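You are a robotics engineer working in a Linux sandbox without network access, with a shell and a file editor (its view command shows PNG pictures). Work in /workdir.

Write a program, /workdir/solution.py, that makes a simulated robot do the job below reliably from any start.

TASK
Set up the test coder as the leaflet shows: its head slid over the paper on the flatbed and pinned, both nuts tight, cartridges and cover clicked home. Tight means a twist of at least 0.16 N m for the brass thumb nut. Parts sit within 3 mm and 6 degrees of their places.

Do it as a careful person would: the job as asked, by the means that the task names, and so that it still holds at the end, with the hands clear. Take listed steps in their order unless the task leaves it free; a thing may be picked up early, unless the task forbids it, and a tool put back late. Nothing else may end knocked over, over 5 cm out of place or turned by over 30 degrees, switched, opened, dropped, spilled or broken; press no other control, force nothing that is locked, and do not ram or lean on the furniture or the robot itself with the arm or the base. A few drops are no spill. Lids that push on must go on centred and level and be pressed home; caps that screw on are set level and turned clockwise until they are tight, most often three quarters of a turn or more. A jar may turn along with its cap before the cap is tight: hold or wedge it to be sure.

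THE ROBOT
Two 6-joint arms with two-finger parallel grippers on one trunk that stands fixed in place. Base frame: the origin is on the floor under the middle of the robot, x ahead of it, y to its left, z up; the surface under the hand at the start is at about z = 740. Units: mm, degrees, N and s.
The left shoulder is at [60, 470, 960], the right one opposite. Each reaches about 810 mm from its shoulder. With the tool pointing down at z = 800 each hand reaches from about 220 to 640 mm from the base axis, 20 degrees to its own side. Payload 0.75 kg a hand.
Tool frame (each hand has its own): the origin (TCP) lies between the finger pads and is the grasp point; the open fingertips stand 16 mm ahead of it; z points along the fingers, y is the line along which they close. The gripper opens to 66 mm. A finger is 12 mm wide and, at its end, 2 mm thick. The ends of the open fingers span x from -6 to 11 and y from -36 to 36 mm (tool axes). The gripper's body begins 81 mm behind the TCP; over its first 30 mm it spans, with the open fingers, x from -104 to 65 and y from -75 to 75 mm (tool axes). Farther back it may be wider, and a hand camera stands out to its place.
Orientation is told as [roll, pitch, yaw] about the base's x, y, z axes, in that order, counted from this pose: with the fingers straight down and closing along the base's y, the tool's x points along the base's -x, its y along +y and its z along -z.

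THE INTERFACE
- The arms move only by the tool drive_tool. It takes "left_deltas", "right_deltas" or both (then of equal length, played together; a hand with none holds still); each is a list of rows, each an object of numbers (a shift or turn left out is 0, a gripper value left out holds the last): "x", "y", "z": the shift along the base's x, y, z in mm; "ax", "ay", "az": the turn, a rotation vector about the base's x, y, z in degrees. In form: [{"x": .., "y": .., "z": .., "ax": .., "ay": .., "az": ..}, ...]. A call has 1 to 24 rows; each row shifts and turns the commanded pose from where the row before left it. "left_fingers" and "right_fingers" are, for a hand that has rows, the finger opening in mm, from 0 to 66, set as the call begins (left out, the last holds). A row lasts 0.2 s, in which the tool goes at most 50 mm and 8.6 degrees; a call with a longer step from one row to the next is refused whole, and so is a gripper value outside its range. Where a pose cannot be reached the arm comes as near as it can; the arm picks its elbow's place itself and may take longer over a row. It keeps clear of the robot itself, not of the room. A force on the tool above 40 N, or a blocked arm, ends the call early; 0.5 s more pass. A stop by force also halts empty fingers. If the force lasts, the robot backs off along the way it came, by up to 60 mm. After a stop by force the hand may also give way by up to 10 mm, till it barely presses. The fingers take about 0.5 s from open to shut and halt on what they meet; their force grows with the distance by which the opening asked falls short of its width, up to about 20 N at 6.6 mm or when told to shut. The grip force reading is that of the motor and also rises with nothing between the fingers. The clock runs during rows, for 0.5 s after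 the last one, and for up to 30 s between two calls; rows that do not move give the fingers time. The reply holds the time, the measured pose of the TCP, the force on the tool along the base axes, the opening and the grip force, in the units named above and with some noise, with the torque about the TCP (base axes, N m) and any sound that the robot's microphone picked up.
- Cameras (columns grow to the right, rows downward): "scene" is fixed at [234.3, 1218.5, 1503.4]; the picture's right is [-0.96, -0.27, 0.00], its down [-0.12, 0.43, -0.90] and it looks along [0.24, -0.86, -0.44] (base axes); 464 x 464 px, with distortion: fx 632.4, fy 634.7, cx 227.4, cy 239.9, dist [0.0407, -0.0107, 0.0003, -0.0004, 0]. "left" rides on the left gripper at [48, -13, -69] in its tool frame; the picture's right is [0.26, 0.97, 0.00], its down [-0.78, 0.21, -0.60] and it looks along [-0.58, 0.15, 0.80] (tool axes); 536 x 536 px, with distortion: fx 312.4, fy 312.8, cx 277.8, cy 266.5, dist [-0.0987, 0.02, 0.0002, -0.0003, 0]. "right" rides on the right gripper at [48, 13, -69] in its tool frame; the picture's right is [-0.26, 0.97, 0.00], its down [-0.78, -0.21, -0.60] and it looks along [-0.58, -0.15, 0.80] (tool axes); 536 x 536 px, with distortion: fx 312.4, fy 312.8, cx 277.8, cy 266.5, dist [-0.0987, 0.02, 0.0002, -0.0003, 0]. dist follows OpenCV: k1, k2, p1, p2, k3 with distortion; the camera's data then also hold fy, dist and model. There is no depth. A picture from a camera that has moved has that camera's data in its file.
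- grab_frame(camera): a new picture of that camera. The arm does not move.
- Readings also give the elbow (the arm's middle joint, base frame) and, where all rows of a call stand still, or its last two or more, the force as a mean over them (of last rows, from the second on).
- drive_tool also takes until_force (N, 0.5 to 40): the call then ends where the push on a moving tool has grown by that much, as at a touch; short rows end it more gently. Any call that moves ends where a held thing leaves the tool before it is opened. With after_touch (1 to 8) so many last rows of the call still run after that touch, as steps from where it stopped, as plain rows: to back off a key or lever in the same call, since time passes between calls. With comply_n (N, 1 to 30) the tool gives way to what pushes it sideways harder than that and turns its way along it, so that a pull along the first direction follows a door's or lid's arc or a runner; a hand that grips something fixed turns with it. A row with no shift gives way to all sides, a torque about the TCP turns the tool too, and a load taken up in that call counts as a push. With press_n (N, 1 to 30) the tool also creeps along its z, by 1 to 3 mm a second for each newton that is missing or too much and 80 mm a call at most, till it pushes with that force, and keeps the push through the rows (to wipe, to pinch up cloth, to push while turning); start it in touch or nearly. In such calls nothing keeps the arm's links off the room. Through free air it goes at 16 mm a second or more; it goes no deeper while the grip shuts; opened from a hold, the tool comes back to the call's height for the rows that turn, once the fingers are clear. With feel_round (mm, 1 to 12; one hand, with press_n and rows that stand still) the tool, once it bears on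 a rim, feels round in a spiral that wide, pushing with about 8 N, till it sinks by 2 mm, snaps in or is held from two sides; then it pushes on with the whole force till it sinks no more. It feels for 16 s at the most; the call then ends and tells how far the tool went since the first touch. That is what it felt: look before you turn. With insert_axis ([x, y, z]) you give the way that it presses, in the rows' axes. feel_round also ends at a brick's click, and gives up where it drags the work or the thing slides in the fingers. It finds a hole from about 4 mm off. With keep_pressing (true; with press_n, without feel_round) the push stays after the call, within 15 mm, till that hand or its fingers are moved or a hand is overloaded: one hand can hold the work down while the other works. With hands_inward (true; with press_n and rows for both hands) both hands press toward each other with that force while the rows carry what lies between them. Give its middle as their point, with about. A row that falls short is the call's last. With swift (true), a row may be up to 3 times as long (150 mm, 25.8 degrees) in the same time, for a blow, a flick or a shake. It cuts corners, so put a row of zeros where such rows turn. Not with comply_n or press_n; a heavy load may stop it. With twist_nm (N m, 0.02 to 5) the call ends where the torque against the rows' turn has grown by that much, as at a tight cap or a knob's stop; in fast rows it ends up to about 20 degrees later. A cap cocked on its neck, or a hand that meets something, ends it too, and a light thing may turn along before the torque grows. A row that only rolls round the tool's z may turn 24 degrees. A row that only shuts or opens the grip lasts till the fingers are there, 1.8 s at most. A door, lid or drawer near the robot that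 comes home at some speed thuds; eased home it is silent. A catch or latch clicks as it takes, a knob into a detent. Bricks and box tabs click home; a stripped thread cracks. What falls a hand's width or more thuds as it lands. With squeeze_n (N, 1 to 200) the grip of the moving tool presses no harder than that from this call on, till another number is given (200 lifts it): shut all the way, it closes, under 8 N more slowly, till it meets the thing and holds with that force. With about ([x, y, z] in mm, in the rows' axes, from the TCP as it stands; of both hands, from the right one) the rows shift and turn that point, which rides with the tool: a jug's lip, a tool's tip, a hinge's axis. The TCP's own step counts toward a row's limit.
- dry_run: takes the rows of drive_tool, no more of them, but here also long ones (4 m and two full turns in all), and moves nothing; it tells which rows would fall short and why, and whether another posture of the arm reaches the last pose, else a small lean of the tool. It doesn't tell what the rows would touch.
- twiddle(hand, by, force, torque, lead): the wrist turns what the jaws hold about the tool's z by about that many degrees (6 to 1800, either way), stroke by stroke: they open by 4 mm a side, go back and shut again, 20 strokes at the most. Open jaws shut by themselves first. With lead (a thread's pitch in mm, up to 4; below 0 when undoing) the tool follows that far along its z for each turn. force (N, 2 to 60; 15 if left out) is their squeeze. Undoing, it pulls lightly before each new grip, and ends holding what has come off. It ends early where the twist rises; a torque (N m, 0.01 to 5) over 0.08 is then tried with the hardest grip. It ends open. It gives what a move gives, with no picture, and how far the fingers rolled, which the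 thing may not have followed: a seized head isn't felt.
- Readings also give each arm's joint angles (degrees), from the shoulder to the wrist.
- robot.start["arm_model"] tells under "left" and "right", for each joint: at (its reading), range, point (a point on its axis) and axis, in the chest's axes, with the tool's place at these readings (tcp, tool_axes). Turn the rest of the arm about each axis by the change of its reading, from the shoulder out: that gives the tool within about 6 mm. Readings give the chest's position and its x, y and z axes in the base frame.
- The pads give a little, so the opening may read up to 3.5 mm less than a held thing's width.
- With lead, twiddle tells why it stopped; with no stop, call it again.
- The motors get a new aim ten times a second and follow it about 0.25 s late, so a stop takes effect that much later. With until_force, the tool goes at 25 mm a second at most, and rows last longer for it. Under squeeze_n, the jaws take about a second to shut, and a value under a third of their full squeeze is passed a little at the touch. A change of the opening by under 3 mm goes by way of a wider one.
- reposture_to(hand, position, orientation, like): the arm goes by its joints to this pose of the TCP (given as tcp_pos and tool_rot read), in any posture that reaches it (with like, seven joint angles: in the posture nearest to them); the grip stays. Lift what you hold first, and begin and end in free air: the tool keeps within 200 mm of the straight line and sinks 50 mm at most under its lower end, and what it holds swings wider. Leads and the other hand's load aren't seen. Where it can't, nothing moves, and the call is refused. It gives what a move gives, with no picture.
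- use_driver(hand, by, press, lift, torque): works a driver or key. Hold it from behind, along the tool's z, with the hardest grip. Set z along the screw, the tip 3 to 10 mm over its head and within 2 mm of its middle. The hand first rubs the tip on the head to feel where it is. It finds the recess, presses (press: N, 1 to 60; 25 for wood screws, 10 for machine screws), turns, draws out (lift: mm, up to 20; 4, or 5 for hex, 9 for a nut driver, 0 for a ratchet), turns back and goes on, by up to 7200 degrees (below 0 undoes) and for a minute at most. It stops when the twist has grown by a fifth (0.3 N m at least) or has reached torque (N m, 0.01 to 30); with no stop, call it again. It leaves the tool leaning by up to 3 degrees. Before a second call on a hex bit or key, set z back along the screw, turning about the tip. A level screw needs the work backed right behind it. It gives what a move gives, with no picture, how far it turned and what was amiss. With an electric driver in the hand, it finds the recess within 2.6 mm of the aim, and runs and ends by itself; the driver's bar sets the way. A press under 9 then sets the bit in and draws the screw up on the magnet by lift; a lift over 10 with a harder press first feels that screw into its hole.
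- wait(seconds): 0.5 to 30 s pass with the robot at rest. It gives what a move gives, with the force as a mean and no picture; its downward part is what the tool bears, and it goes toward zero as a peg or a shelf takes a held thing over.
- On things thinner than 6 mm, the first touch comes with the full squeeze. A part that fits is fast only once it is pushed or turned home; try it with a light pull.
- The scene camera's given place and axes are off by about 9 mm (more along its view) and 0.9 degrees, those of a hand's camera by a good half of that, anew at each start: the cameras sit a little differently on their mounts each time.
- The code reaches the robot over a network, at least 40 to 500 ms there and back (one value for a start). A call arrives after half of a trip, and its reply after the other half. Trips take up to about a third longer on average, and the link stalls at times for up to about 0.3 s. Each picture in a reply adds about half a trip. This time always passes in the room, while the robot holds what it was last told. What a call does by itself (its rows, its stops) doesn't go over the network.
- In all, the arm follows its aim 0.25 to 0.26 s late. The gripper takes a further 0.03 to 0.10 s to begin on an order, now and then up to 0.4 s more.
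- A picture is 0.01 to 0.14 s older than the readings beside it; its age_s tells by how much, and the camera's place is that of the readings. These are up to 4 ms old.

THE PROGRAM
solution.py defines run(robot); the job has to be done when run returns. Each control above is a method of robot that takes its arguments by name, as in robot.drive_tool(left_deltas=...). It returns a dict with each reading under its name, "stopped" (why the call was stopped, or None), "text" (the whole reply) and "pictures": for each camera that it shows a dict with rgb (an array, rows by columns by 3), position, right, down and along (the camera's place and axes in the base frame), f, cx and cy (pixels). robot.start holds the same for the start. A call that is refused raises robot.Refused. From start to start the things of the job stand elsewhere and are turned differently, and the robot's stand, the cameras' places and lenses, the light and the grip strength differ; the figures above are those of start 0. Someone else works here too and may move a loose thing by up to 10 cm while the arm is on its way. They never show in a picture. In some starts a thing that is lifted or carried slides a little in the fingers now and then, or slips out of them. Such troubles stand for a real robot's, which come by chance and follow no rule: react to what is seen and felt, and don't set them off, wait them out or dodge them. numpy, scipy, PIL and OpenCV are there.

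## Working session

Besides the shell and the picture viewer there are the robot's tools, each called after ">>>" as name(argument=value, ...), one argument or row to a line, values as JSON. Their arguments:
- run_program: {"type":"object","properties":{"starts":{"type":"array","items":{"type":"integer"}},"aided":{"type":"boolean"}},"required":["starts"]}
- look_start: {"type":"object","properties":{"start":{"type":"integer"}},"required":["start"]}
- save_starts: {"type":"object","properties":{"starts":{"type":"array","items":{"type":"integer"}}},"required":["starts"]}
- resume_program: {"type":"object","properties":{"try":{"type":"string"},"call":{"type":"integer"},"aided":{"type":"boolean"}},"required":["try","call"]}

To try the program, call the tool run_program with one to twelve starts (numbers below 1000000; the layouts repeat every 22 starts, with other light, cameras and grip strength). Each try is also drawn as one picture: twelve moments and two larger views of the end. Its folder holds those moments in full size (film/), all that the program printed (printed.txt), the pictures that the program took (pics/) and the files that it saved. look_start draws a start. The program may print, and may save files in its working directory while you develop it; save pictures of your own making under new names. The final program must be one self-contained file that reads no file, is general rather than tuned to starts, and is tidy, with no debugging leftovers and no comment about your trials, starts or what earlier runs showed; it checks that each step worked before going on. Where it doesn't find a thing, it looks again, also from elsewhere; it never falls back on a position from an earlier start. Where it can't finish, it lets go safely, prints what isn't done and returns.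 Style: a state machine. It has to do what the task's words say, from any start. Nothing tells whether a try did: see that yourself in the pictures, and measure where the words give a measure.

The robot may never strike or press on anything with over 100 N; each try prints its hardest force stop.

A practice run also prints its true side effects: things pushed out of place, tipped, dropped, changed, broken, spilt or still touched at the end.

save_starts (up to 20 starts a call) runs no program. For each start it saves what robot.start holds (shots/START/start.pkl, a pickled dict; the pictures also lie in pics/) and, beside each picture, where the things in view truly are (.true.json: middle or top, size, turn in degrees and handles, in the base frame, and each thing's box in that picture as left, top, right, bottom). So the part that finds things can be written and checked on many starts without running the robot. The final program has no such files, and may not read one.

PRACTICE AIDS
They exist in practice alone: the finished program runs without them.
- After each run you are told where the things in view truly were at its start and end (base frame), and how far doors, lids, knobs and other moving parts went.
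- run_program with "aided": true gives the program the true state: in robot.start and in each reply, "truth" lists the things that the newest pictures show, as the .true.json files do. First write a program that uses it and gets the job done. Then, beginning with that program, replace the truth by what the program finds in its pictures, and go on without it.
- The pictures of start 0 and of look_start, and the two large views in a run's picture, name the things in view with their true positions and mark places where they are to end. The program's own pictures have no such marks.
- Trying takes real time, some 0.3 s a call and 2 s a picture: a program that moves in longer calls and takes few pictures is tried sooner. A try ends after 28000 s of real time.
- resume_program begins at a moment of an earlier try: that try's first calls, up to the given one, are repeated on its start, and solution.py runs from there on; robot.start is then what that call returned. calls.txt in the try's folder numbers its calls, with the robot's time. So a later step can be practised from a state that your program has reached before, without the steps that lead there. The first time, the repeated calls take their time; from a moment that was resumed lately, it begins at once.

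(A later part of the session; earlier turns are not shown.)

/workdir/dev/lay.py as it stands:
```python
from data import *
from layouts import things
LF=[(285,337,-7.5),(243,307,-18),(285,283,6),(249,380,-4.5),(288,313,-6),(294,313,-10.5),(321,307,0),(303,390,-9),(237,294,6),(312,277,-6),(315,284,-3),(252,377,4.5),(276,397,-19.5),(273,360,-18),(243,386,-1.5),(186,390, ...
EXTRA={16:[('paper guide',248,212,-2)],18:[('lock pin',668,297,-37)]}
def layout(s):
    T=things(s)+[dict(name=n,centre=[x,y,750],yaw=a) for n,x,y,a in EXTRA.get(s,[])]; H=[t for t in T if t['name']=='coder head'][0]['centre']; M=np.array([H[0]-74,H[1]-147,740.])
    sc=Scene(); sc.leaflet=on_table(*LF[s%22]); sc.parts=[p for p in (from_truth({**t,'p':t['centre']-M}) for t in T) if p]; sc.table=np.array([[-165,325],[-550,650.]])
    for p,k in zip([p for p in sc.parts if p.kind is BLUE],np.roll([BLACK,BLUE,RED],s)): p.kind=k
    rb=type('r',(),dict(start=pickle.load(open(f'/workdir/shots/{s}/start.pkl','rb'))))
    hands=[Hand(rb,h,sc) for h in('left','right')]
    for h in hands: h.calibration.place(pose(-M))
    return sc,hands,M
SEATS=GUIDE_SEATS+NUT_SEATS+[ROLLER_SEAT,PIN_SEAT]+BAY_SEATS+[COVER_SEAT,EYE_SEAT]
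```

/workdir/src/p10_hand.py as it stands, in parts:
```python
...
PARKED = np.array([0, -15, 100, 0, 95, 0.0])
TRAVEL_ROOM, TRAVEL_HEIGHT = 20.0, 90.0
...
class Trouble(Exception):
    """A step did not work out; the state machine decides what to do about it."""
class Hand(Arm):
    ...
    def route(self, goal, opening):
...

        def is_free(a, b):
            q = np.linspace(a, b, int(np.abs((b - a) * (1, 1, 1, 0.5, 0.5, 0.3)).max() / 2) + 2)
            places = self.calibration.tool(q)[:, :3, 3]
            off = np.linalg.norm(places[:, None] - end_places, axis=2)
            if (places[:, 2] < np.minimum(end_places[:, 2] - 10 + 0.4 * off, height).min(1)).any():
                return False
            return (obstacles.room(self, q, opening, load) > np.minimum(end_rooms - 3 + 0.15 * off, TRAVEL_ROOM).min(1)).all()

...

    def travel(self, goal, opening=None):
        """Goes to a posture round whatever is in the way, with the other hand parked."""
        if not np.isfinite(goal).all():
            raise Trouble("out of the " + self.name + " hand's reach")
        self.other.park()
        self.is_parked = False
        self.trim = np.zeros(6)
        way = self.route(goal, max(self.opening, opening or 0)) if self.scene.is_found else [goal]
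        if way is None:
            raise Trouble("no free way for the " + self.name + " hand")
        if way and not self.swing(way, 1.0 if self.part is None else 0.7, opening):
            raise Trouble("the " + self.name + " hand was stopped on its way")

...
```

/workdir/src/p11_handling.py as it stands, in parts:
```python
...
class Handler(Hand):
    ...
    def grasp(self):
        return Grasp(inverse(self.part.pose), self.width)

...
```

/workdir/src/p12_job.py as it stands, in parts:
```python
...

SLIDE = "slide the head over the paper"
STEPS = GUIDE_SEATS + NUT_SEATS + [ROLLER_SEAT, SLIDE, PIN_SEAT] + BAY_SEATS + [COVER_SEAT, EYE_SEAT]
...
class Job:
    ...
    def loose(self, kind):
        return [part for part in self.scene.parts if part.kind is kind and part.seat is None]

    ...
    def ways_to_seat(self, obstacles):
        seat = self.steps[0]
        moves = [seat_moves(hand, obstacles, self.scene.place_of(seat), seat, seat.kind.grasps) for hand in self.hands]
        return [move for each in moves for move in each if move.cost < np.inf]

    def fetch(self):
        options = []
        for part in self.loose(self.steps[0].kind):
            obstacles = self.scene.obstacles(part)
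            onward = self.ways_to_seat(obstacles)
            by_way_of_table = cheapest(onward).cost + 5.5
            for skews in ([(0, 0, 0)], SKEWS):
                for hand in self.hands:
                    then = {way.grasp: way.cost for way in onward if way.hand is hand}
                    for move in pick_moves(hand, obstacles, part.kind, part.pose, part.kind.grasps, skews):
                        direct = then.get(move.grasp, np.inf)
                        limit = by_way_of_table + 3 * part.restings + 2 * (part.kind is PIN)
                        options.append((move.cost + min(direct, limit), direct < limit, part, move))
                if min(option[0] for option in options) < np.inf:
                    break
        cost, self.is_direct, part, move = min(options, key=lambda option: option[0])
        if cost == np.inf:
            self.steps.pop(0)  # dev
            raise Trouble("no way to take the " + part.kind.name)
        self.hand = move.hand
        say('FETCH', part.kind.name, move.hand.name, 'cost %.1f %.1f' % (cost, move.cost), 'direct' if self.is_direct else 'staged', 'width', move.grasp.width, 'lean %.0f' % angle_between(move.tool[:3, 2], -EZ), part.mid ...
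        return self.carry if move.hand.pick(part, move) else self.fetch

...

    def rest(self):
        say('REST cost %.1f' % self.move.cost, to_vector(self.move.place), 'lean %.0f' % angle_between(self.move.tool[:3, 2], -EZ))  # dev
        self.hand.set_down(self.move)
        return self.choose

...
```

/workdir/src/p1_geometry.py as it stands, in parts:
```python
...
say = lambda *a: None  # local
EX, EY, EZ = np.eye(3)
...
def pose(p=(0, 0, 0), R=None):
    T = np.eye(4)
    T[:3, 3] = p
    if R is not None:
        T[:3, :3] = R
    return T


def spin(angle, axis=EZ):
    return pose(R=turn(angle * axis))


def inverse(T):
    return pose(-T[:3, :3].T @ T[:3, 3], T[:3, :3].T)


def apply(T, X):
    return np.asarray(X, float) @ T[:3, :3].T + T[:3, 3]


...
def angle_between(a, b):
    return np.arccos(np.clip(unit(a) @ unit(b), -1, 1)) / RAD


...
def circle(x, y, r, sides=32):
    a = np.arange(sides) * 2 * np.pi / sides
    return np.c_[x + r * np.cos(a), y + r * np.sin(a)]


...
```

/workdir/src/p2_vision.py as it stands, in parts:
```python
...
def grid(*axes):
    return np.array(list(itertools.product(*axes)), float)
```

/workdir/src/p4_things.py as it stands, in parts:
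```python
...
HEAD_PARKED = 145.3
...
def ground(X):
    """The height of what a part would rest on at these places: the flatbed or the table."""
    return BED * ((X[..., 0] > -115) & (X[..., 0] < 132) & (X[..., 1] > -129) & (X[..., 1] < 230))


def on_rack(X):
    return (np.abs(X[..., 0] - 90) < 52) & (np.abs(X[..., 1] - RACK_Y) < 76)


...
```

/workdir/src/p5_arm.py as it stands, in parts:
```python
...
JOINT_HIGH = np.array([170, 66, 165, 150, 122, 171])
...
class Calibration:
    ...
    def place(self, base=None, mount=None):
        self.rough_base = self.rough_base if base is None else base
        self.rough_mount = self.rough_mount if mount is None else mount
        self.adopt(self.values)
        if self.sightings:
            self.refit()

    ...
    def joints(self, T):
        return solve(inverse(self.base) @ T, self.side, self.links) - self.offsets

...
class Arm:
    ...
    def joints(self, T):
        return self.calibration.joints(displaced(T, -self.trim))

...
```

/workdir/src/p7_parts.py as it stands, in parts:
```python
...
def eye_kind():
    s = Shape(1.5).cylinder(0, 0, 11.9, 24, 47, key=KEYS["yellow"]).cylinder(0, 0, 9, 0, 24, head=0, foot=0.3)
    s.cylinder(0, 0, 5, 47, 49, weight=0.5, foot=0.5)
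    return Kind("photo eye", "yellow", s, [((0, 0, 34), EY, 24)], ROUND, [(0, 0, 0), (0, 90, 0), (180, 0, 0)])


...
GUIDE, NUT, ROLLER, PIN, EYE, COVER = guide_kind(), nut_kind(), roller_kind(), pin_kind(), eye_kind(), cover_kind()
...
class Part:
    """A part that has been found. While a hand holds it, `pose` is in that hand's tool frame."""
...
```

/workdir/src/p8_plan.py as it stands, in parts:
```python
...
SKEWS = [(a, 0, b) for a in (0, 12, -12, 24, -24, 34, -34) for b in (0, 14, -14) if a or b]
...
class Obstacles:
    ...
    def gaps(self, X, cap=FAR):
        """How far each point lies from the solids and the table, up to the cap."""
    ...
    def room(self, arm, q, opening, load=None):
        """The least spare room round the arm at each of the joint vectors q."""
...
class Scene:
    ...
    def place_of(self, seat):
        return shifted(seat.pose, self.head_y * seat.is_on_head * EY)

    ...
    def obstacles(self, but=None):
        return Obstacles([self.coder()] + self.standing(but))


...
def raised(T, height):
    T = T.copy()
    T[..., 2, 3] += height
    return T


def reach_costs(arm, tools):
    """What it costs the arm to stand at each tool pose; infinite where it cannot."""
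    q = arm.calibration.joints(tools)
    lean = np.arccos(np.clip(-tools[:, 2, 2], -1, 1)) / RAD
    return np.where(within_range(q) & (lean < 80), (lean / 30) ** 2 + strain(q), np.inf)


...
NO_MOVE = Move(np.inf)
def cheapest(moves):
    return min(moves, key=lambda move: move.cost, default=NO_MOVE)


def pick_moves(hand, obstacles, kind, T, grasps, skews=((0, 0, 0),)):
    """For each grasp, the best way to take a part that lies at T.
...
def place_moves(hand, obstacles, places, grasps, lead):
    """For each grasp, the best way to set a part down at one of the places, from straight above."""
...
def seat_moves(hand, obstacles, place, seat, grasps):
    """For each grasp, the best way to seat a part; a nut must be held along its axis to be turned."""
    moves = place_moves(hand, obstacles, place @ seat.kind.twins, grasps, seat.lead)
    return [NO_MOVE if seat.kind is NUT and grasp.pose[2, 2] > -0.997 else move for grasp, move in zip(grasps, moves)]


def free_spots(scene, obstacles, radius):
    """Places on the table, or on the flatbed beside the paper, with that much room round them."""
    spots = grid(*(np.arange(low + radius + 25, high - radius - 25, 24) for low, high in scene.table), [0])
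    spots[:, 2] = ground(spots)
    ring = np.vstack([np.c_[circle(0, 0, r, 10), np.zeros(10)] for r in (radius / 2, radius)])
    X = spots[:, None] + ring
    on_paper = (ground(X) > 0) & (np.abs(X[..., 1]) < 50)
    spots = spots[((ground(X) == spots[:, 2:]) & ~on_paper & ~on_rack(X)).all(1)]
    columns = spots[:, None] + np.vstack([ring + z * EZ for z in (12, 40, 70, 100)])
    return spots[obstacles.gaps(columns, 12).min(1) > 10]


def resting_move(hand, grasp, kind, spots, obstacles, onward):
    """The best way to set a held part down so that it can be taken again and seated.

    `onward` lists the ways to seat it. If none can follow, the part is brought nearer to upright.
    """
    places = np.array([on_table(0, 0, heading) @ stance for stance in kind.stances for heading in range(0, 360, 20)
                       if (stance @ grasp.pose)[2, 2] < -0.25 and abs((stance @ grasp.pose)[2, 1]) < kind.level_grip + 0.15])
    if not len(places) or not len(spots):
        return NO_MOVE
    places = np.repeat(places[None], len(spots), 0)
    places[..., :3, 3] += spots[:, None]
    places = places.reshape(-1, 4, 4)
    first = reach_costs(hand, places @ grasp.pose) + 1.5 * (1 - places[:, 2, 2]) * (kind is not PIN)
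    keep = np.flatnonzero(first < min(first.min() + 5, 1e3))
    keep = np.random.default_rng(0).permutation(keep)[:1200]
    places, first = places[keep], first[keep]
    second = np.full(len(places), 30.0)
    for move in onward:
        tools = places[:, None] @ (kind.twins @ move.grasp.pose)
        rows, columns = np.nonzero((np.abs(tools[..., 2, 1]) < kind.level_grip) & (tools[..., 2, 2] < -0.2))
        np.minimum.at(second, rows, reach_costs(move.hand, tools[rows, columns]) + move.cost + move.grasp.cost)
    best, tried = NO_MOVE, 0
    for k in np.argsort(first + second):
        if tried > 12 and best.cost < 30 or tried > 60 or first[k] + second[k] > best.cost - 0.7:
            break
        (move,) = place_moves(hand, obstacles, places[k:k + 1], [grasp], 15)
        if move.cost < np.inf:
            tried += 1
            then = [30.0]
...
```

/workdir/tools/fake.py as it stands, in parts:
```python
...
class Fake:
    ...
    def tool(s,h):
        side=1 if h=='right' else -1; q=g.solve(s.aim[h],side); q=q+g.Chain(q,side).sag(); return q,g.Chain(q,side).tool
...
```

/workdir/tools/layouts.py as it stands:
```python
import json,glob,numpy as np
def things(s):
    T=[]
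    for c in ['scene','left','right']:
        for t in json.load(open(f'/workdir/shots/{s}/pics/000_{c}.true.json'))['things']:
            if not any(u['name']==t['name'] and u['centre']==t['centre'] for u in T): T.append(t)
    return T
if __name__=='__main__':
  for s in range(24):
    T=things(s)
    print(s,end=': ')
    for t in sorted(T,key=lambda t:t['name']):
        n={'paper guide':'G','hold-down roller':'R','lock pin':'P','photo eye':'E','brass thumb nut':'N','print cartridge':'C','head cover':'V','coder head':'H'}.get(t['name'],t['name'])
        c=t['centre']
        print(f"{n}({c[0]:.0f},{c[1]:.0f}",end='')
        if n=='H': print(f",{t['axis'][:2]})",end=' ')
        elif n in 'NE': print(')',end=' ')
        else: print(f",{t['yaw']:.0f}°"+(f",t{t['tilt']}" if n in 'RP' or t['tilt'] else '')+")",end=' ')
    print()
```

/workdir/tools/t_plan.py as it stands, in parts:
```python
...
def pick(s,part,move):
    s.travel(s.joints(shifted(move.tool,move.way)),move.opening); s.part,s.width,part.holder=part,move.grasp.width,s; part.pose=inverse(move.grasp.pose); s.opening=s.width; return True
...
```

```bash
    s=open(f).read(); assert s.count(a)>=1,(f,a); open(f,'w').write(s.replace(a,b) if n==0 else s.replace(a,b,n))
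sub('/workdir/src/p9_find.py','def colour_maps(','''def table_tone(views, X, solids):
    """The colour that the views mostly show at the points X."""
    pixels = [(view, seen_points(view, X, solids)[1]) for view in views]
    return np.log(np.median(np.vstack([view.sample(view.tones, p[None])[0] for view, p in pixels if len(p)]), 0))


def colour_maps(''')
E
cat > dev/rec.py <<'E'
from p12_job import *  # local
# ---- development wrapper (not part of the final program) ----
import pickle, time, traceback
np.set_printoptions(precision=1,suppress=True,linewidth=200)
class Recorder:
    def __init__(s,robot):
        s._r=robot; s.start=robot.start; s.Refused=robot.Refused; s.log=[('start',{},s._strip(robot.start),0)]; s.notes=[]; s.t0=time.time(); s.views=[]; s.last=robot.start
    def _strip(s,r):
        r=dict(r); r['pictures']={c:{k:v for k,v in p.items() if k!='rgb'} for c,p in r.get('pictures',{}).items()}; return r
    def __getattr__(s,name):
        def call(**k):
            r=getattr(s._r,name)(**k); s.log.append((name,k,s._strip(r),time.time()-s.t0)); s.last=r
            odd=[l for l in r.get('text','').split('\n') if not l.startswith(('left','right','chest','time_s'))] if name=='drive_tool' else None
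            if odd: say('    REPLY',odd)
            return r
        return call
    def flush(s,keep=0):
        while len(s.views)>keep:
            c,h,v,m,q,x=s.views.pop(0)
            s.done.append(dict(call=c,hand=h,pose=v.pose,opening=v.opening,mount=m,q=q,table_tone=v.table_tone,**{a:getattr(v,a,None) for a in('share','expected','held_fit','target')},**x))
    done=[]
    def save(s):
        s.flush(); pickle.dump((s.log,s.notes,s.done),open('log.pkl','wb'))
REC=None
def say(*a):
    with open('say.txt','a') as f: print('[%d]'%(len(REC.log)-1),*a,file=f)
_view_of=Hand.view_of
def view_of(s,picture):
    v=_view_of(s,picture)
    p=s.part; REC.flush(24)
    REC.views.append((len(REC.log)-1 if picture is not REC.start['pictures'].get(s.name) else 0,s.name,v,s.calibration.mount,s.q,dict(head_y=s.scene.head_y,held=None if p is None else (p.kind.name,p.pose),parts=[(x.kind.name,x.pose,x.seat is not None) for x in s.scene.parts if x.holder is None],leaflet=s.scene.leaflet)))
    return v
Hand.view_of=view_of
def main(robot): Job(robot).run()
def run(robot):
    global REC
    REC=Recorder(robot)
    try: main(REC)
    except Exception: traceback.print_exc(file=__import__('sys').stdout); say('CRASH',traceback.format_exc())
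    finally: REC.save(); print('calls',len(REC.log),'pics',len(REC.done),'real',round(time.time()-REC.t0),'cpu',round(time.process_time()))
E
cat > tools/build.py <<'E'
import sys,glob,re
# usage: build.py [dev files...]  (no args: the final program)
fs=sorted(glob.glob('/workdir/src/p*.py'),key=lambda f:int(re.search(r'/p(\d+)_',f).group(1)))
drop=('# local',) if sys.argv[1:] else ('# local','# dev')
parts=[''.join(l for l in open(f) if not l.rstrip().endswith(drop)).strip('\n') for f in fs+sys.argv[1:]]
open('/workdir/solution.py','w').write('\n\n\n'.join(parts)+'\n')
compile(open('/workdir/solution.py').read(),'solution.py','exec')
print('built',sum(p.count('\n')+3 for p in parts),'lines')
E
cat > tools/t_plan.py <<'E'
# runs the planner through a whole job with ideal hands
import sys; sys.path.insert(0,'/workdir/dev')
from lay import *
import p12_job,p11_handling
p12_job.time=time
def pick(s,part,move):
    s.travel(s.joints(shifted(move.tool,move.way)),move.opening); s.part,s.width,part.holder=part,move.grasp.width,s; part.pose=inverse(move.grasp.pose); s.opening=s.width; return True
def set_down(s,move):
    s.travel(s.joints(s.over(move.place,30))); p=s.part; s.part=None; p.pose,p.holder=move.place,None; p.restings+=1; s.q=s.joints(raised(move.tool,45))
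def fit(s,seat,move):
    s.travel(s.joints(s.over(move.place,seat.lead+15))); p=s.part; s.part=None; p.pose,p.holder=move.place,None; s.q=s.joints(raised(move.tool,45))
def slide(s,move,target):
    s.travel(s.joints(shifted(move.tool,move.way)),move.opening); s.q=s.joints(shifted(move.tool,move.way+(target-s.scene.head_y)*EY)); s.scene.head_y=target
def swing(s,stops,speed=1,fingers=None):
    s.q=stops[-1]; s.opening=fingers or s.opening; return True
def search(s): print('   missing',s.steps.pop(0).kind.name); return s.choose
Handler.pick,Handler.set_down,Handler.fit,Handler.slide_head,Handler.swing,Handler.withdraw=pick,set_down,fit,slide,swing,lambda s:None
Job.search=search
V='-v' in sys.argv
def short(*a):
    if V and a[0]!='STATE': print(*a)
    elif a[0]=='FETCH': print(' |',a[1].split()[0 if 'cart' in a[1] else -1][:3],a[2][0].upper(),a[3].split()[-1],end='')
    elif a[0]=='FIT': print(' fit',a[2][5:],end='')
    elif a[0]=='SLIDE': print(' | slide',a[1][0].upper(),a[2][5:],a[6],end='')
    elif a[0]=='TROUBLE': print(' !!',a[1],end='')
p12_job.say=short
if __name__=='__main__':
  for s in [int(a) for a in sys.argv[1:] if a!='-v']:
    sc,hands,M=layout(s); t=time.time(); job=Job(hands[0].robot); job.scene=sc; sc.is_found=True
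    for h in job.hands: h.scene=sc; h.calibration.place(pose(-M))
    job.survey=job.choose; print(s,M[:2],end=''); job.run(); print(' t=%.0f'%(time.time()-t),flush=True)
E
python3 tools/t_plan.py -v 1 8 2>&1 | tail -80
```

```text
Still running in the background as job /tmp/bash_jobs.1000/3e3161270a7f (pid 3418).
```

```bash
cd /workdir && kill -- -$(cat /tmp/bash_jobs.1000/3e3161270a7f/pid); timeout 40 python3 -u tools/t_plan.py -v 1 2>&1 | head -40
```

```text
1 [450. -50.]FETCH paper guide right cost 2.3 1.3 direct width 22 lean 8 [-117. -323.    8.]
FIT paper guide cost 1.0 lean 8 q [  56.2   59.8   45.5   -6.6   70.6 -121.8]
FETCH paper guide right cost 2.7 1.8 direct width 22 lean 8 [ -72. -255.    8.]
FIT paper guide cost 0.9 lean 8 q [  48.1   39.6   85.7   -7.3   49.9 -127.4]
FETCH thumb nut right cost 1.3 0.4 direct width 26 lean 0 [  40.  -377.     8.7]
FIT thumb nut cost 0.9 lean 0 q [55.1 60.9 39.3  0.  79.8 55.1]
FETCH thumb nut right cost 10.8 5.1 staged width 26 lean 45 [ 271.  -144.     8.6]
REST cost 3.9 [ -28.6 -101.6   22.9    0.     0.   -40. ] lean 45
FETCH thumb nut right cost 0.6 0.3 direct width 26 lean 0 [ -28.6 -101.6   31.5]
FIT thumb nut cost 0.3 lean 0 q [46.9 38.9 82.4  0.  58.8 46.9]
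FETCH roller right cost 0.7 0.1 direct width 22 lean 0 [  61.5 -250.2   20. ]
FIT roller cost 0.6 lean 0 q [ 55.2  44.8  74.9   0.   60.4 -34.8]
SLIDE left cost 1.0 to 0.0 width 29 lean 23
FETCH lock pin right cost 7.0 3.1 direct width 20 lean 38 [ 193.  -268.     9.9]
FIT lock pin cost 3.9 lean 52 q [ 51.   48.   64.3 -58.8  46.2  85.8]
FETCH black cartridge left cost 3.4 1.0 direct width 40 lean 30 [-52. 379.  30.]
FIT black cartridge cost 2.3 lean 30 q [ 42.5  57.2  46.8  25.9  57.5 122. ]
FETCH blue cartridge left cost 6.1 0.1 staged width 20 lean 0 [ 48. 285.  30.]
REST cost 2.4 [-54.7 136.3  22.9   0.    0.  -60. ] lean 0
FETCH blue cartridge right cost 2.4 0.7 direct width 40 lean 23 [-54.7 136.3  52.9]
FIT blue cartridge cost 1.7 lean 23 q [ 38.5  47.6  63.2  21.   56.6 118.8]
FETCH red cartridge left cost 5.9 0.0 staged width 40 lean 0 [ 59. 364.  30.]
REST cost 2.4 [-54.7 136.3  22.9   0.    0.  -60. ] lean 0
FETCH red cartridge right cost 2.4 0.7 direct width 40 lean 23 [-54.7 136.3  52.9]
FIT red cartridge cost 1.7 lean 23 q [ 36.4  44.5  69.2  22.2  54.6 115.3]
FETCH cover left cost 3.6 1.6 direct width 49 lean 38 [ 23.  518.   25.1]
FIT cover cost 1.9 lean 38 q [ 42.6  57.9  46.4  33.9  53.5 117.5]
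FETCH photo eye right cost 6.6 0.0 staged width 24 lean 0 [ -82.  -204.    24.5]
REST cost 30.0 [ 30.1 -90.9  22.9   0.    0.   80. ] lean 0
FETCH photo eye right cost 9.6 0.1 staged width 24 lean 0 [ 30.1 -90.9  47.4]
REST cost 30.0 [ 30.1 -90.9  22.9   0.    0.   80. ] lean 0
FETCH photo eye right cost 12.6 0.1 staged width 24 lean 0 [ 30.1 -90.9  47.4]
REST cost 30.0 [ 30.1 -90.9  22.9   0.    0.   80. ] lean 0
FETCH photo eye right cost 15.6 0.1 staged width 24 lean 0 [ 30.1 -90.9  47.4]
REST cost 30.0 [ 30.1 -90.9  22.9   0.    0.   80. ] lean 0
FETCH photo eye right cost 18.6 0.1 staged width 24 lean 0 [ 30.1 -90.9  47.4]
REST cost 30.0 [ 30.1 -90.9  22.9   0.    0.   80. ] lean 0
FETCH photo eye right cost 21.6 0.1 staged width 24 lean 0 [ 30.1 -90.9  47.4]
REST cost 30.0 [ 30.1 -90.9  22.9   0.    0.   80. ] lean 0
FETCH photo eye right cost 24.6 0.1 staged width 24 lean 0 [ 30.1 -90.9  47.4]
```

```bash
cd /workdir && cat > tools/t_seats.py <<'E'
import sys; sys.path.insert(0,'/workdir/dev')
from lay import *
print(sorted({tuple(layout(s)[2][:2].astype(int).tolist()) for s in range(22)}))
sc,hands,M=layout(0); sc.leaflet=None
for mx,my in [(400,-200),(400,-150),(400,-100),(400,-50),(400,0),(400,50),(400,200),(450,-150),(450,-100),(450,-50),(450,0),(450,50),(450,100)]:
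    for h in hands: h.calibration.place(pose((-mx,-my,-740)))
    sc.parts=[]; out=''
    for seat in SEATS:
        k=seat.kind; sc.head_y=HEAD_PARKED if k in(GUIDE,NUT,ROLLER) else 0; ob=sc.obstacles()
        m=[cheapest(seat_moves(h,ob,seat.pose,seat,k.grasps)) for h in hands]
        out+=' %s:%s'%(k.name.split()[0 if 'cart' in k.name else -1][:3],'/'.join('%.0f'%x.cost if x.cost<99 else '-' for x in m))
        sc.parts.append(Part(k,seat.pose))
    print(mx,my,out,flush=True)
E
timeout 500 python3 tools/t_seats.py
```

```text
[(400, -200), (400, -100), (400, -50), (400, 0), (400, 100), (400, 200), (450, -150), (450, -100), (450, -50), (450, 100)]
400 -200  gui:-/0 gui:-/0 nut:-/0 nut:-/0 rol:-/1 pin:-/0 bla:-/0 blu:-/0 red:-/0 cov:-/0 eye:3/1
400 -150  gui:2/0 gui:-/0 nut:-/0 nut:-/0 rol:2/1 pin:5/0 bla:3/0 blu:4/0 red:-/0 cov:3/0 eye:2/1
400 -100  gui:0/0 gui:4/0 nut:1/0 nut:-/0 rol:1/1 pin:3/0 bla:1/0 blu:2/0 red:3/0 cov:1/0 eye:1/1
400 -50  gui:0/0 gui:2/0 nut:0/0 nut:-/0 rol:1/1 pin:2/1 bla:1/0 blu:1/0 red:2/0 cov:1/0 eye:1/-
400 0  gui:0/1 gui:1/0 nut:0/- nut:-/0 rol:1/1 pin:1/1 bla:0/1 blu:1/0 red:1/0 cov:0/0 eye:1/-
400 50  gui:0/2 gui:0/0 nut:0/- nut:0/0 rol:1/1 pin:1/2 bla:0/1 blu:0/1 red:0/1 cov:0/1 eye:1/-
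400 200  gui:0/- gui:0/3 nut:0/- nut:0/- rol:1/- pin:0/- bla:0/- blu:0/- red:0/- cov:0/- eye:1/-
450 -150  gui:-/0 gui:-/0 nut:-/0 nut:-/0 rol:3/1 pin:-/0 bla:-/0 blu:-/0 red:-/0 cov:-/0 eye:3/1
450 -100  gui:1/0 gui:-/0 nut:-/0 nut:-/0 rol:1/1 pin:5/1 bla:3/0 blu:4/0 red:-/0 cov:3/0 eye:2/-
450 -50  gui:0/0 gui:3/0 nut:0/1 nut:-/0 rol:1/1 pin:3/1 bla:1/0 blu:2/0 red:3/0 cov:1/0 eye:1/-
450 0  gui:0/2 gui:2/0 nut:0/- nut:-/0 rol:1/1 pin:2/2 bla:1/1 blu:1/1 red:2/1 cov:1/1 eye:1/-
450 50  gui:0/3 gui:0/0 nut:0/- nut:1/0 rol:1/1 pin:1/3 bla:0/3 blu:1/2 red:1/1 cov:0/1 eye:1/-
450 100  gui:0/- gui:0/1 nut:0/- nut:0/- rol:1/1 pin:1/5 bla:0/- blu:0/4 red:0/3 cov:0/3 eye:1/-
```

```bash
cd /workdir && cat > tools/ed.py <<'E'
def sub(f,a,b,n=1):
    f='/workdir/src/'+f if not f.startswith('/') else f
    import glob
    f=glob.glob(f+'*')[0] if not f.endswith('.py') else f
    s=open(f).read(); assert s.count(a)>=1,(f,a); open(f,'w').write(s.replace(a,b) if n==0 else s.replace(a,b,n))
def cut(f,a,b,new):
    """replaces from a up to (not including) b; b=None: to the end"""
    import glob
    f='/workdir/src/'+f if not f.startswith('/') else f
    f=glob.glob(f+'*')[0] if not f.endswith('.py') else f
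    s=open(f).read(); i=s.index(a); j=len(s) if b is None else s.index(b,i+1); open(f,'w').write(s[:i]+new+s[j:])
E
PYTHONPATH=tools python3 - <<'E'
from ed import *
cut('p8_','def free_spots(',None,'''def free_spots(scene, obstacles, radius):
    """Places on the table or the flatbed with that much room round them."""
    spots = grid(*(np.arange(low + radius + 25, high - radius - 25, 26) for low, high in scene.table), [0])
    spots[:, 2] = ground(spots)
    ring = np.vstack([np.c_[circle(0, 0, r, 10), np.zeros(10)] for r in (radius / 2, radius)])
    X = spots[:, None] + ring
    spots = spots[((ground(X) == spots[:, 2:]) & ~on_rack(X)).all(1)]
    columns = spots[:, None] + np.vstack([ring + z * EZ for z in (12, 35, 60)])
    return spots[obstacles.gaps(columns, 12).min(1) > 10]


class Relay:
    """Places to set a part down so that it can be taken anew for one of the `onward` ways to seat it.

    Where no such way can follow, a place counts by how near to upright the part rests there.
    """

    DEAD_END = 20.0

    def __init__(self, scene, obstacles, kind, onward):
        self.kind, self.obstacles = kind, obstacles
        self.onward = sorted(onward, key=lambda way: way.cost + way.grasp.cost)[:60]
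        spots = free_spots(scene, obstacles, kind.radius)
        from_robot = np.linalg.norm(apply(inverse(onward[0].hand.calibration.base), spots)[:, :2], axis=1)
        self.spots = spots[np.argsort(from_robot)[:160]]
        self.stances = [spin(heading) @ stance for stance in kind.stances
                        for heading in range(0, 360 // len(kind.twins) if abs(stance[2, 2]) > 0.9 else 360, 20)]
        then = np.full((len(self.stances), len(self.spots)), self.DEAD_END)
        for way in self.onward:
            then = np.minimum(then, self.reach(way.hand, way.grasp) + way.cost + way.grasp.cost)
        askew = np.array([1 - stance[2, 2] for stance in self.stances])
        self.extra = 2 * askew[:, None] * (kind is not PIN) + (np.abs(self.spots[:, 1]) < 50 + kind.radius)
        self.then = then

    def turns(self, stance, grasp):
        """The twins of a stance in which the part can be held with this grasp."""
        places = stance @ self.kind.twins
        tools = places @ grasp.pose
        return places[(np.abs(tools[:, 2, 1]) < self.kind.level_grip) & (tools[:, 2, 2] < -0.25)]

    def reach(self, hand, grasp, wanted=True):
        """For each stance and spot, what it costs the hand to hold the part there."""
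        costs = np.full((len(self.stances), len(self.spots)), np.inf)
        for row, stance, columns in zip(costs, self.stances, np.broadcast_to(wanted, costs.shape)):
            tools = self.turns(stance, grasp)[::2 if len(self.stances[0]) and self.kind.is_round and abs(stance[2, 2]) > 0.9 else 1] @ grasp.pose
            if len(tools) and columns.any():
                tools = np.repeat(tools[None], columns.sum(), 0)
                tools[..., :3, 3] += self.spots[columns, None]
                row[columns] = reach_costs(hand, tools.reshape(-1, 4, 4)).reshape(columns.sum(), -1).min(1)
        return costs

    def estimate(self, hand, grasp):
        hopeful = self.then + self.extra < self.then.min() + 5
        return min((self.reach(hand, grasp, hopeful) + self.then + self.extra).min(), self.DEAD_END)

    def best_move(self, hand, grasp):
        costs = self.reach(hand, grasp) + self.then + self.extra
        best, tried = NO_MOVE, 0
        for row, column in zip(*np.unravel_index(np.argsort(costs, axis=None)[:300], costs.shape)):
            if costs[row, column] >= best.cost - 0.7 or tried > (12 if best.cost < self.DEAD_END else 50):
                break
            places = pose(self.spots[column]) @ self.turns(self.stances[row], grasp)
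            (move,) = place_moves(hand, self.obstacles, places, [grasp], 15)
            if move.cost < np.inf:
                tried += 1
                then = [self.DEAD_END]
                for taker in (hand, hand.other):
                    ways = [way for way in self.onward if way.hand is taker]
                    if ways:
                        picks = pick_moves(taker, self.obstacles, self.kind, move.place, [way.grasp for way in ways])
                        then += [pick.cost + way.cost for pick, way in zip(picks, ways)]
                move.cost += min(then) + self.extra[row, column]
                best = cheapest([best, move])
        return best
''')
sub('p8_',"[::2 if len(self.stances[0]) and self.kind.is_round and abs(stance[2, 2]) > 0.9 else 1] @ grasp.pose"," @ grasp.pose")
cut('p12_','    def fetch(self):','    def rest(self):','''    def ways_to_take(self, part):
        """The best move to take a part with, its cost up to the seat, and whether it leads straight there."""
        obstacles = self.scene.obstacles(part)
        onward = self.ways_to_seat(obstacles)
        if not onward:
            raise Trouble("no way to fit the " + part.kind.name)
        then = {(way.hand, way.grasp): way.cost for way in onward}
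        for skews in ([(0, 0, 0)], SKEWS):
            moves = [move for hand in self.hands
                     for move in pick_moves(hand, obstacles, part.kind, part.pose, part.kind.grasps, skews) if move.cost < np.inf]
            if moves:
                break
        options = [(move.cost + then.get((move.hand, move.grasp), np.inf), True, move) for move in moves]
        detour = REGRASP_COST * (1 + part.restings)
        if min(options, key=lambda option: option[0], default=[0])[0] > cheapest(onward).cost + cheapest(moves).cost + detour:
            relay = Relay(self.scene, obstacles, part.kind, onward)
            for move in sorted(moves, key=lambda move: move.cost)[:70]:
                if move.cost + detour + relay.then.min() < min(option[0] for option in options):
                    options.append((move.cost + detour + relay.estimate(move.hand, move.grasp), False, move))
        return min(options, key=lambda option: option[0], default=(np.inf, False, NO_MOVE))

    def fetch(self):
        (cost, self.is_direct, move), part = min(((self.ways_to_take(part), part) for part in self.loose(self.steps[0].kind)),
                                                 key=lambda option: option[0][0])
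        if cost == np.inf or part.restings > 4:
            self.steps.pop(0)  # dev
            raise Trouble("no way to take the " + part.kind.name)
        self.hand = move.hand
        say('FETCH', part.kind.name, move.hand.name, 'cost %.1f %.1f' % (cost, move.cost), 'direct' if self.is_direct else 'staged', 'width', move.grasp.width, 'lean %.0f' % angle_between(move.tool[:3, 2], -EZ), part.middle)  # dev
        return self.carry if move.hand.pick(part, move) else self.fetch

    def carry(self):
        hand, seat, scene = self.hand, self.steps[0], self.scene
        obstacles = scene.obstacles()
        if self.is_direct:
            (self.move,) = seat_moves(hand, obstacles, scene.place_of(seat), seat, [hand.grasp()])
            if self.move.cost < np.inf:
                return self.fit
        self.move = Relay(scene, obstacles, seat.kind, self.ways_to_seat(obstacles)).best_move(hand, hand.grasp())
        if self.move.cost == np.inf:
            raise Trouble("nowhere to set the " + seat.kind.name + " down")
        return self.rest

''')
sub('p12_','SLIDE = "','REGRASP_COST = 3.0\nSLIDE = "')
sub('p7_','[((0, 0, 34), EY, 24)]','[((0, 0, 36), EY, 24), ((0, 0, 41), EY, 24, 1)]')
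E
timeout 200 python3 -u tools/t_plan.py 1 8 9 > /tmp/a.txt 2>&1 & timeout 200 python3 -u tools/t_plan.py 10 11 12 > /tmp/b.txt 2>&1; wait; cat /tmp/a.txt /tmp/b.txt
```

```text
1 [450. -50.] | gui R 1.3 fit 1.0 | gui R 1.8 fit 0.9 | nut R 0.4 fit 0.9 | nut R 5.1 | nut R 0.3 fit 0.3 | rol R 0.1 fit 0.6 | slide L 1.0 29 | pin R 3.1 fit 3.9 | bla L 1.0 fit 2.3 | blu L 0.1 | blu R 0.8 fit 1.3 | red L 0.0 | red R 0.8 fit 1.3 | cov L 1.6 fit 1.9 | eye R 0.3 | eye L 0.3 fit 1.1 t=32
8 [400.   0.] | gui R 2.2 fit 1.0 | gui R 1.0 fit 0.7 | nut R 0.7 | nut L 0.3 fit 0.3 | nut R 1.1 | nut R 0.3 fit 0.3 | rol R 0.1 fit 0.6 | slide L 0.4 29 | pin R 3.5 fit 3.8 | bla L 0.1 fit 0.9 | blu L 0.1 fit 1.4 | red L 0.3 fit 1.6 | cov L 0.3 fit 0.4 | eye R 0.0 | eye L 0.1 fit 0.3 t=33
9 [400. 100.] | gui L 3.5 fit 0.9 | gui R 1.3 fit 1.0 | nut R 0.4 | nut L 0.3 fit 0.3 | nut R 0.4 fit 0.7 | rol R 0.4 fit 1.1 | slide L 0.4 29 | pin R 3.3 fit 3.9 | bla L 0.0 fit 0.7 | blu L 0.2 fit 0.7 | red L 0.0 fit 0.7 | cov L 0.1 fit 0.2 | eye R 0.0 | eye L 0.1 fit 0.3 t=27
10 [450. -50.] | gui R 1.3 fit 1.0 | gui R 1.8 fit 0.7 | nut R 0.4 fit 0.9 | nut R 1.5 | nut R 0.3 fit 0.3 | rol R 0.1 fit 0.6 | slide L 1.0 29 | pin R 3.1 fit 3.9 | bla R 0.3 fit 1.6 | blu L 1.8 fit 2.9 | red L 3.2 fit 4.9 | cov L 0.1 | cov R 0.7 fit 0.9 | eye L 1.9 fit 1.9 t=26
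11 [400.   0.] | gui R 2.2 fit 1.0 | gui R 1.0 fit 0.7 | nut R 0.7 | nut L 0.3 fit 0.3 | nut R 1.0 | nut R 0.3 fit 0.3 | rol R 0.1 fit 0.6 | slide L 0.4 29 | pin R 0.9 | pin R 3.1 fit 3.9 | bla L 0.1 fit 0.9 | blu L 0.1 fit 1.4 !! no free way for the left hand fit 1.4 !! no free way for the left hand fit 1.4 !! no free way for the left hand fit 1.4 !! no free way for the left hand fit 1.4 !! no free way for the left handNot done: no free way for the left hand
 t=26
12 [400.   0.] | gui R 2.2 fit 1.0 | gui R 4.0 fit 1.3 | nut R 0.7 | nut L 0.3 fit 0.3 | nut R 0.4 fit 0.3 | rol R 0.1 fit 0.6 | slide L 0.4 29 | pin R 2.5 fit 4.8 | bla L 0.1 fit 0.9 | blu L 0.1 fit 1.4 | red R 0.1 fit 0.9 | cov L 0.3 fit 0.4 | eye R 0.0 | eye L 0.1 fit 0.3 t=28
```

```bash
cd /workdir && PYTHONPATH=tools python3 - <<'E'
from ed import *
cut('p10_','        def is_free(a, b):','    def travel(','''        def is_free(a, b, widening):
            q = np.linspace(a, b, int(np.abs((b - a) * (1, 1, 1, 0.5, 0.5, 0.3)).max() / 2) + 2)
            places = self.calibration.tool(q)[:, :3, 3]
            off = np.linalg.norm(places[:, None] - end_places, axis=2)
            if (places[:, 2] < np.minimum(end_places[:, 2] - 10 + 3 * widening * off, height).min(1)).any():
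                return False
            return (obstacles.room(self, q, opening, load) > np.minimum(end_rooms - 3 + widening * off, TRAVEL_ROOM).min(1)).all()

        def stops(q, widening):
            lifted = [q - (0, lift, 0, 0, 0, 0) for lift in (5, 12, 24)]
            lifted += list(self.calibration.joints(np.array([raised(self.calibration.tool(q), up) for up in (30, 65, 110)])))
            drawn_in = [q + (0, -lift, bend, 0, 0, 0) for lift, bend in ((14, 16), (30, 32))] + [np.r_[q[0], PARKED[1:]]]
            return [q] + [p for p in lifted + drawn_in if np.isfinite(p).all() and p[4] < JOINT_HIGH[4] and is_free(q, p, widening)]

        def length(way):
            steps = np.abs(np.diff(way, axis=0))
            return steps.max(1).sum() + 0.1 * steps.sum()

        for widening in (0.15, 0.05):
            for way in sorted(([self.q, a, b, goal] for a, b in itertools.product(stops(self.q, widening), stops(goal, widening))),
                              key=length):
                if is_free(way[1], way[2], widening):
                    return [b for a, b in zip(way, way[1:]) if np.abs(b - a).max() > 1e-6]
        return None

''')
E
timeout 200 python3 -u tools/t_plan.py 11 17 > /tmp/a.txt 2>&1 & python3 tools/build.py dev/rec.py; timeout 100 python3 tools/fake.py 1 | tail; wait; cat /tmp/a.txt; tail -5 /tmp/say.txt
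```

```text
built 2190 lines
11 [400.   0.] | gui R 2.2 fit 1.0 | gui R 1.0 fit 0.7 | nut R 0.7 | nut L 0.3 fit 0.3 | nut R 1.0 | nut R 0.3 fit 0.3 | rol R 0.1 fit 0.6 | slide L 0.4 29 | pin R 0.9 | pin R 3.1 fit 3.9 | bla L 0.1 fit 0.9 | blu L 0.1 fit 1.4 | red L 0.3 fit 1.6 | cov L 0.3 fit 0.4 | eye R 0.0 | eye L 0.1 fit 0.3 t=51
17 [400.   0.] | gui R 2.2 fit 1.0 | gui R 1.0 fit 0.7 | nut R 0.7 | nut L 0.3 fit 0.3 | nut R 0.4 fit 0.3 | rol R 0.1 fit 0.6 | slide L 0.4 29 | pin R 4.0 fit 3.0 | bla L 0.1 fit 0.9 | blu L 5.3 | blu L 0.1 fit 1.4 | red L 1.5 fit 1.6 | cov L 1.4 fit 0.8 | eye R 0.0 | eye L 0.1 fit 0.3 t=44
[8]    orient failed 0.26 1077
[10]    orient failed 0.23 1008
[12]    orient failed 0.29 918
[14]    orient failed 0.29 928
[16]    orient failed 0.32 698
```

>>> run_program(
  starts=[1,8,9,12],
  aided=true,
)

```text
start 1: the program ran to its end; ended at 989 s after 410 calls; force stops 0; side effects: none; picture: runs/013_start1/film.png
truly, at the start (base frame, mm): paper guide middle [333.0, -373.0, 748.0], turned 64.0 degrees; paper guide middle [378.0, -305.0, 748.0], turned 75.0 degrees; hold-down roller middle [512.0, -300.0, 760.0], turned -90.0 degrees; lock pin middle [643.0, -318.0, 750.0], turned -8.0 degrees; photo eye middle [368.0, -254.0, 764.0], turned 136.0 degrees; brass thumb nut middle [721.0, -194.0, 748.0], turned 35.0 degrees; brass thumb nut middle [490.0, -427.0, 748.0], turned -162.0 degrees; print cartridge middle [509.0, 314.0, 770.0], turned 129.0 degrees; print cartridge middle [398.0, 329.0, 770.0], turned 41.0 degrees; print cartridge middle [498.0, 235.0, 770.0], turned -18.0 degrees; head cover middle [473.0, 468.0, 765.0], turned -32.0 degrees; coder head middle [524.0, 97.0, 807.0], slid to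 0.0 (shut 0.0, open 215.0)
truly, at the end (base frame, mm): paper guide middle [411.0, 11.0, 770.0], turned -91.0 degrees; paper guide middle [410.0, -111.0, 770.0], turned -91.0 degrees; hold-down roller middle [354.0, -49.0, 777.0], turned 90.0 degrees; photo eye middle [484.0, 7.0, 806.0], turned -28.0 degrees; brass thumb nut middle [395.0, -111.0, 791.0], turned -142.0 degrees; brass thumb nut middle [395.0, 11.0, 792.0], turned 37.0 degrees; head cover middle [484.0, -50.0, 833.0], turned 89.0 degrees
truly, parts that move: coder head slides from 0 (shut) to 215 (open) mm: 0 at the start, 0 to 146.5 on the way, 145.1 at the end
calls 411 pics 114 real 696 cpu 89

start 8: the program ran to its end; ended at 1176 s after 379 calls; force stops 0; side effects: none; picture: runs/013_start8/film.png
truly, at the start (base frame, mm): paper guide middle [609.0, -273.0, 748.0], turned 163.0 degrees; paper guide middle [366.0, -184.0, 748.0], turned -73.0 degrees; hold-down roller middle [462.0, -250.0, 760.0], turned -90.0 degrees; lock pin middle [283.0, -170.0, 750.0], turned 99.0 degrees; photo eye middle [426.0, -391.0, 764.0], turned 43.0 degrees; brass thumb nut middle [374.0, -351.0, 748.0], turned 168.0 degrees; brass thumb nut middle [668.0, -217.0, 748.0], turned -154.0 degrees; print cartridge middle [414.0, 286.0, 770.0], turned -71.0 degrees; print cartridge middle [487.0, 323.0, 770.0], turned 26.0 degrees; print cartridge middle [317.0, 456.0, 770.0], turned 86.0 degrees; head cover middle [431.0, 479.0, 765.0], turned 91.0 degrees; coder head middle [474.0, 147.0, 807.0], slid to 0.0 (shut 0.0, open 215.0)
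truly, at the end (base frame, mm): paper guide middle [362.0, 61.0, 770.0], turned 89.0 degrees; paper guide middle [362.0, -60.0, 770.0], turned -90.0 degrees; hold-down roller middle [303.0, -2.0, 777.0], turned -90.0 degrees; photo eye middle [435.0, 57.0, 806.0], turned -149.0 degrees; brass thumb nut middle [345.0, 61.0, 789.0], turned 126.0 degrees; head cover middle [434.0, 0.0, 833.0], turned 90.0 degrees
truly, parts that move: coder head slides from 0 (shut) to 215 (open) mm: 0 at the start, 0 to 145.5 on the way, 145.3 at the end
calls 380 pics 104 real 749 cpu 91

start 9: the program ran to its end; ended at 998 s after 380 calls; force stops 1, the hardest at 40 N; side effects: none; picture: runs/013_start9/film.png
truly, at the start (base frame, mm): paper guide middle [284.0, -84.0, 748.0], turned 117.0 degrees; paper guide middle [322.0, -210.0, 748.0], turned 93.0 degrees; hold-down roller middle [462.0, -150.0, 760.0], turned -90.0 degrees; lock pin middle [316.0, -303.0, 750.0], turned -124.0 degrees; photo eye middle [568.0, -223.0, 764.0], turned -94.0 degrees; brass thumb nut middle [394.0, -68.0, 748.0], turned 96.0 degrees; brass thumb nut middle [321.0, -164.0, 748.0], turned 76.0 degrees; print cartridge middle [339.0, 384.0, 770.0], turned 150.0 degrees; print cartridge middle [597.0, 297.0, 770.0], turned 96.0 degrees; print cartridge middle [314.0, 609.0, 770.0], turned -37.0 degrees; head cover middle [563.0, 396.0, 765.0], turned 87.0 degrees; coder head middle [474.0, 247.0, 807.0], slid to 0.0 (shut 0.0, open 215.0)
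truly, at the end (base frame, mm): paper guide middle [362.0, 161.0, 770.0], turned -92.0 degrees; paper guide middle [361.0, 39.0, 770.0], turned -90.0 degrees; hold-down roller middle [303.0, 101.0, 773.0], turned -90.0 degrees; lock pin middle [514.0, 100.0, 858.0], turned 118.0 degrees; photo eye middle [434.0, 156.0, 806.0], turned 177.0 degrees; brass thumb nut middle [345.0, 39.0, 792.0], turned 135.0 degrees; brass thumb nut middle [345.0, 161.0, 792.0], turned -102.0 degrees; head cover middle [434.0, 100.0, 833.0], turned 90.0 degrees
truly, parts that move: coder head slides from 0 (shut) to 215 (open) mm: 0 at the start, 0 to 145.5 on the way, 145.2 at the end
calls 381 pics 107 real 693 cpu 87

start 12: the program ran to its end; ended at 959 s after 360 calls; force stops 1, the hardest at 43 N; side effects: none; picture: runs/013_start12/film.png
truly, at the start (base frame, mm): paper guide middle [615.0, -204.0, 748.0], turned -166.0 degrees; paper guide middle [470.0, -415.0, 748.0], turned -65.0 degrees; hold-down roller middle [462.0, -250.0, 760.0], turned -90.0 degrees; lock pin middle [346.0, -189.0, 750.0], turned 170.0 degrees; photo eye middle [328.0, -365.0, 764.0], turned -149.0 degrees; brass thumb nut middle [393.0, -243.0, 748.0], turned -15.0 degrees; brass thumb nut middle [379.0, -330.0, 748.0], turned -105.0 degrees; print cartridge middle [443.0, 314.0, 770.0], turned 179.0 degrees; print cartridge middle [375.0, 411.0, 770.0], turned 115.0 degrees; print cartridge middle [244.0, 1.0, 770.0], turned 0.0 degrees; head cover middle [529.0, 381.0, 765.0], turned -122.0 degrees; coder head middle [474.0, 147.0, 807.0], slid to 0.0 (shut 0.0, open 215.0)
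truly, at the end (base frame, mm): paper guide middle [361.0, -61.0, 770.0], turned 93.0 degrees; paper guide middle [361.0, 62.0, 770.0], turned 90.0 degrees; hold-down roller middle [462.0, -250.0, 760.0], turned -90.0 degrees; lock pin middle [514.0, 0.0, 858.0], turned 89.0 degrees; photo eye middle [434.0, 57.0, 806.0], turned 32.0 degrees; brass thumb nut middle [345.0, -61.0, 790.0], turned -112.0 degrees; brass thumb nut middle [345.0, 61.0, 792.0], turned -175.0 degrees; head cover middle [434.0, 0.0, 833.0], turned 90.0 degrees
truly, parts that move: coder head slides from 0 (shut) to 215 (open) mm: 0 at the start, 0 to 145.7 on the way, 145.2 at the end
calls 361 pics 103 real 666 cpu 102
```

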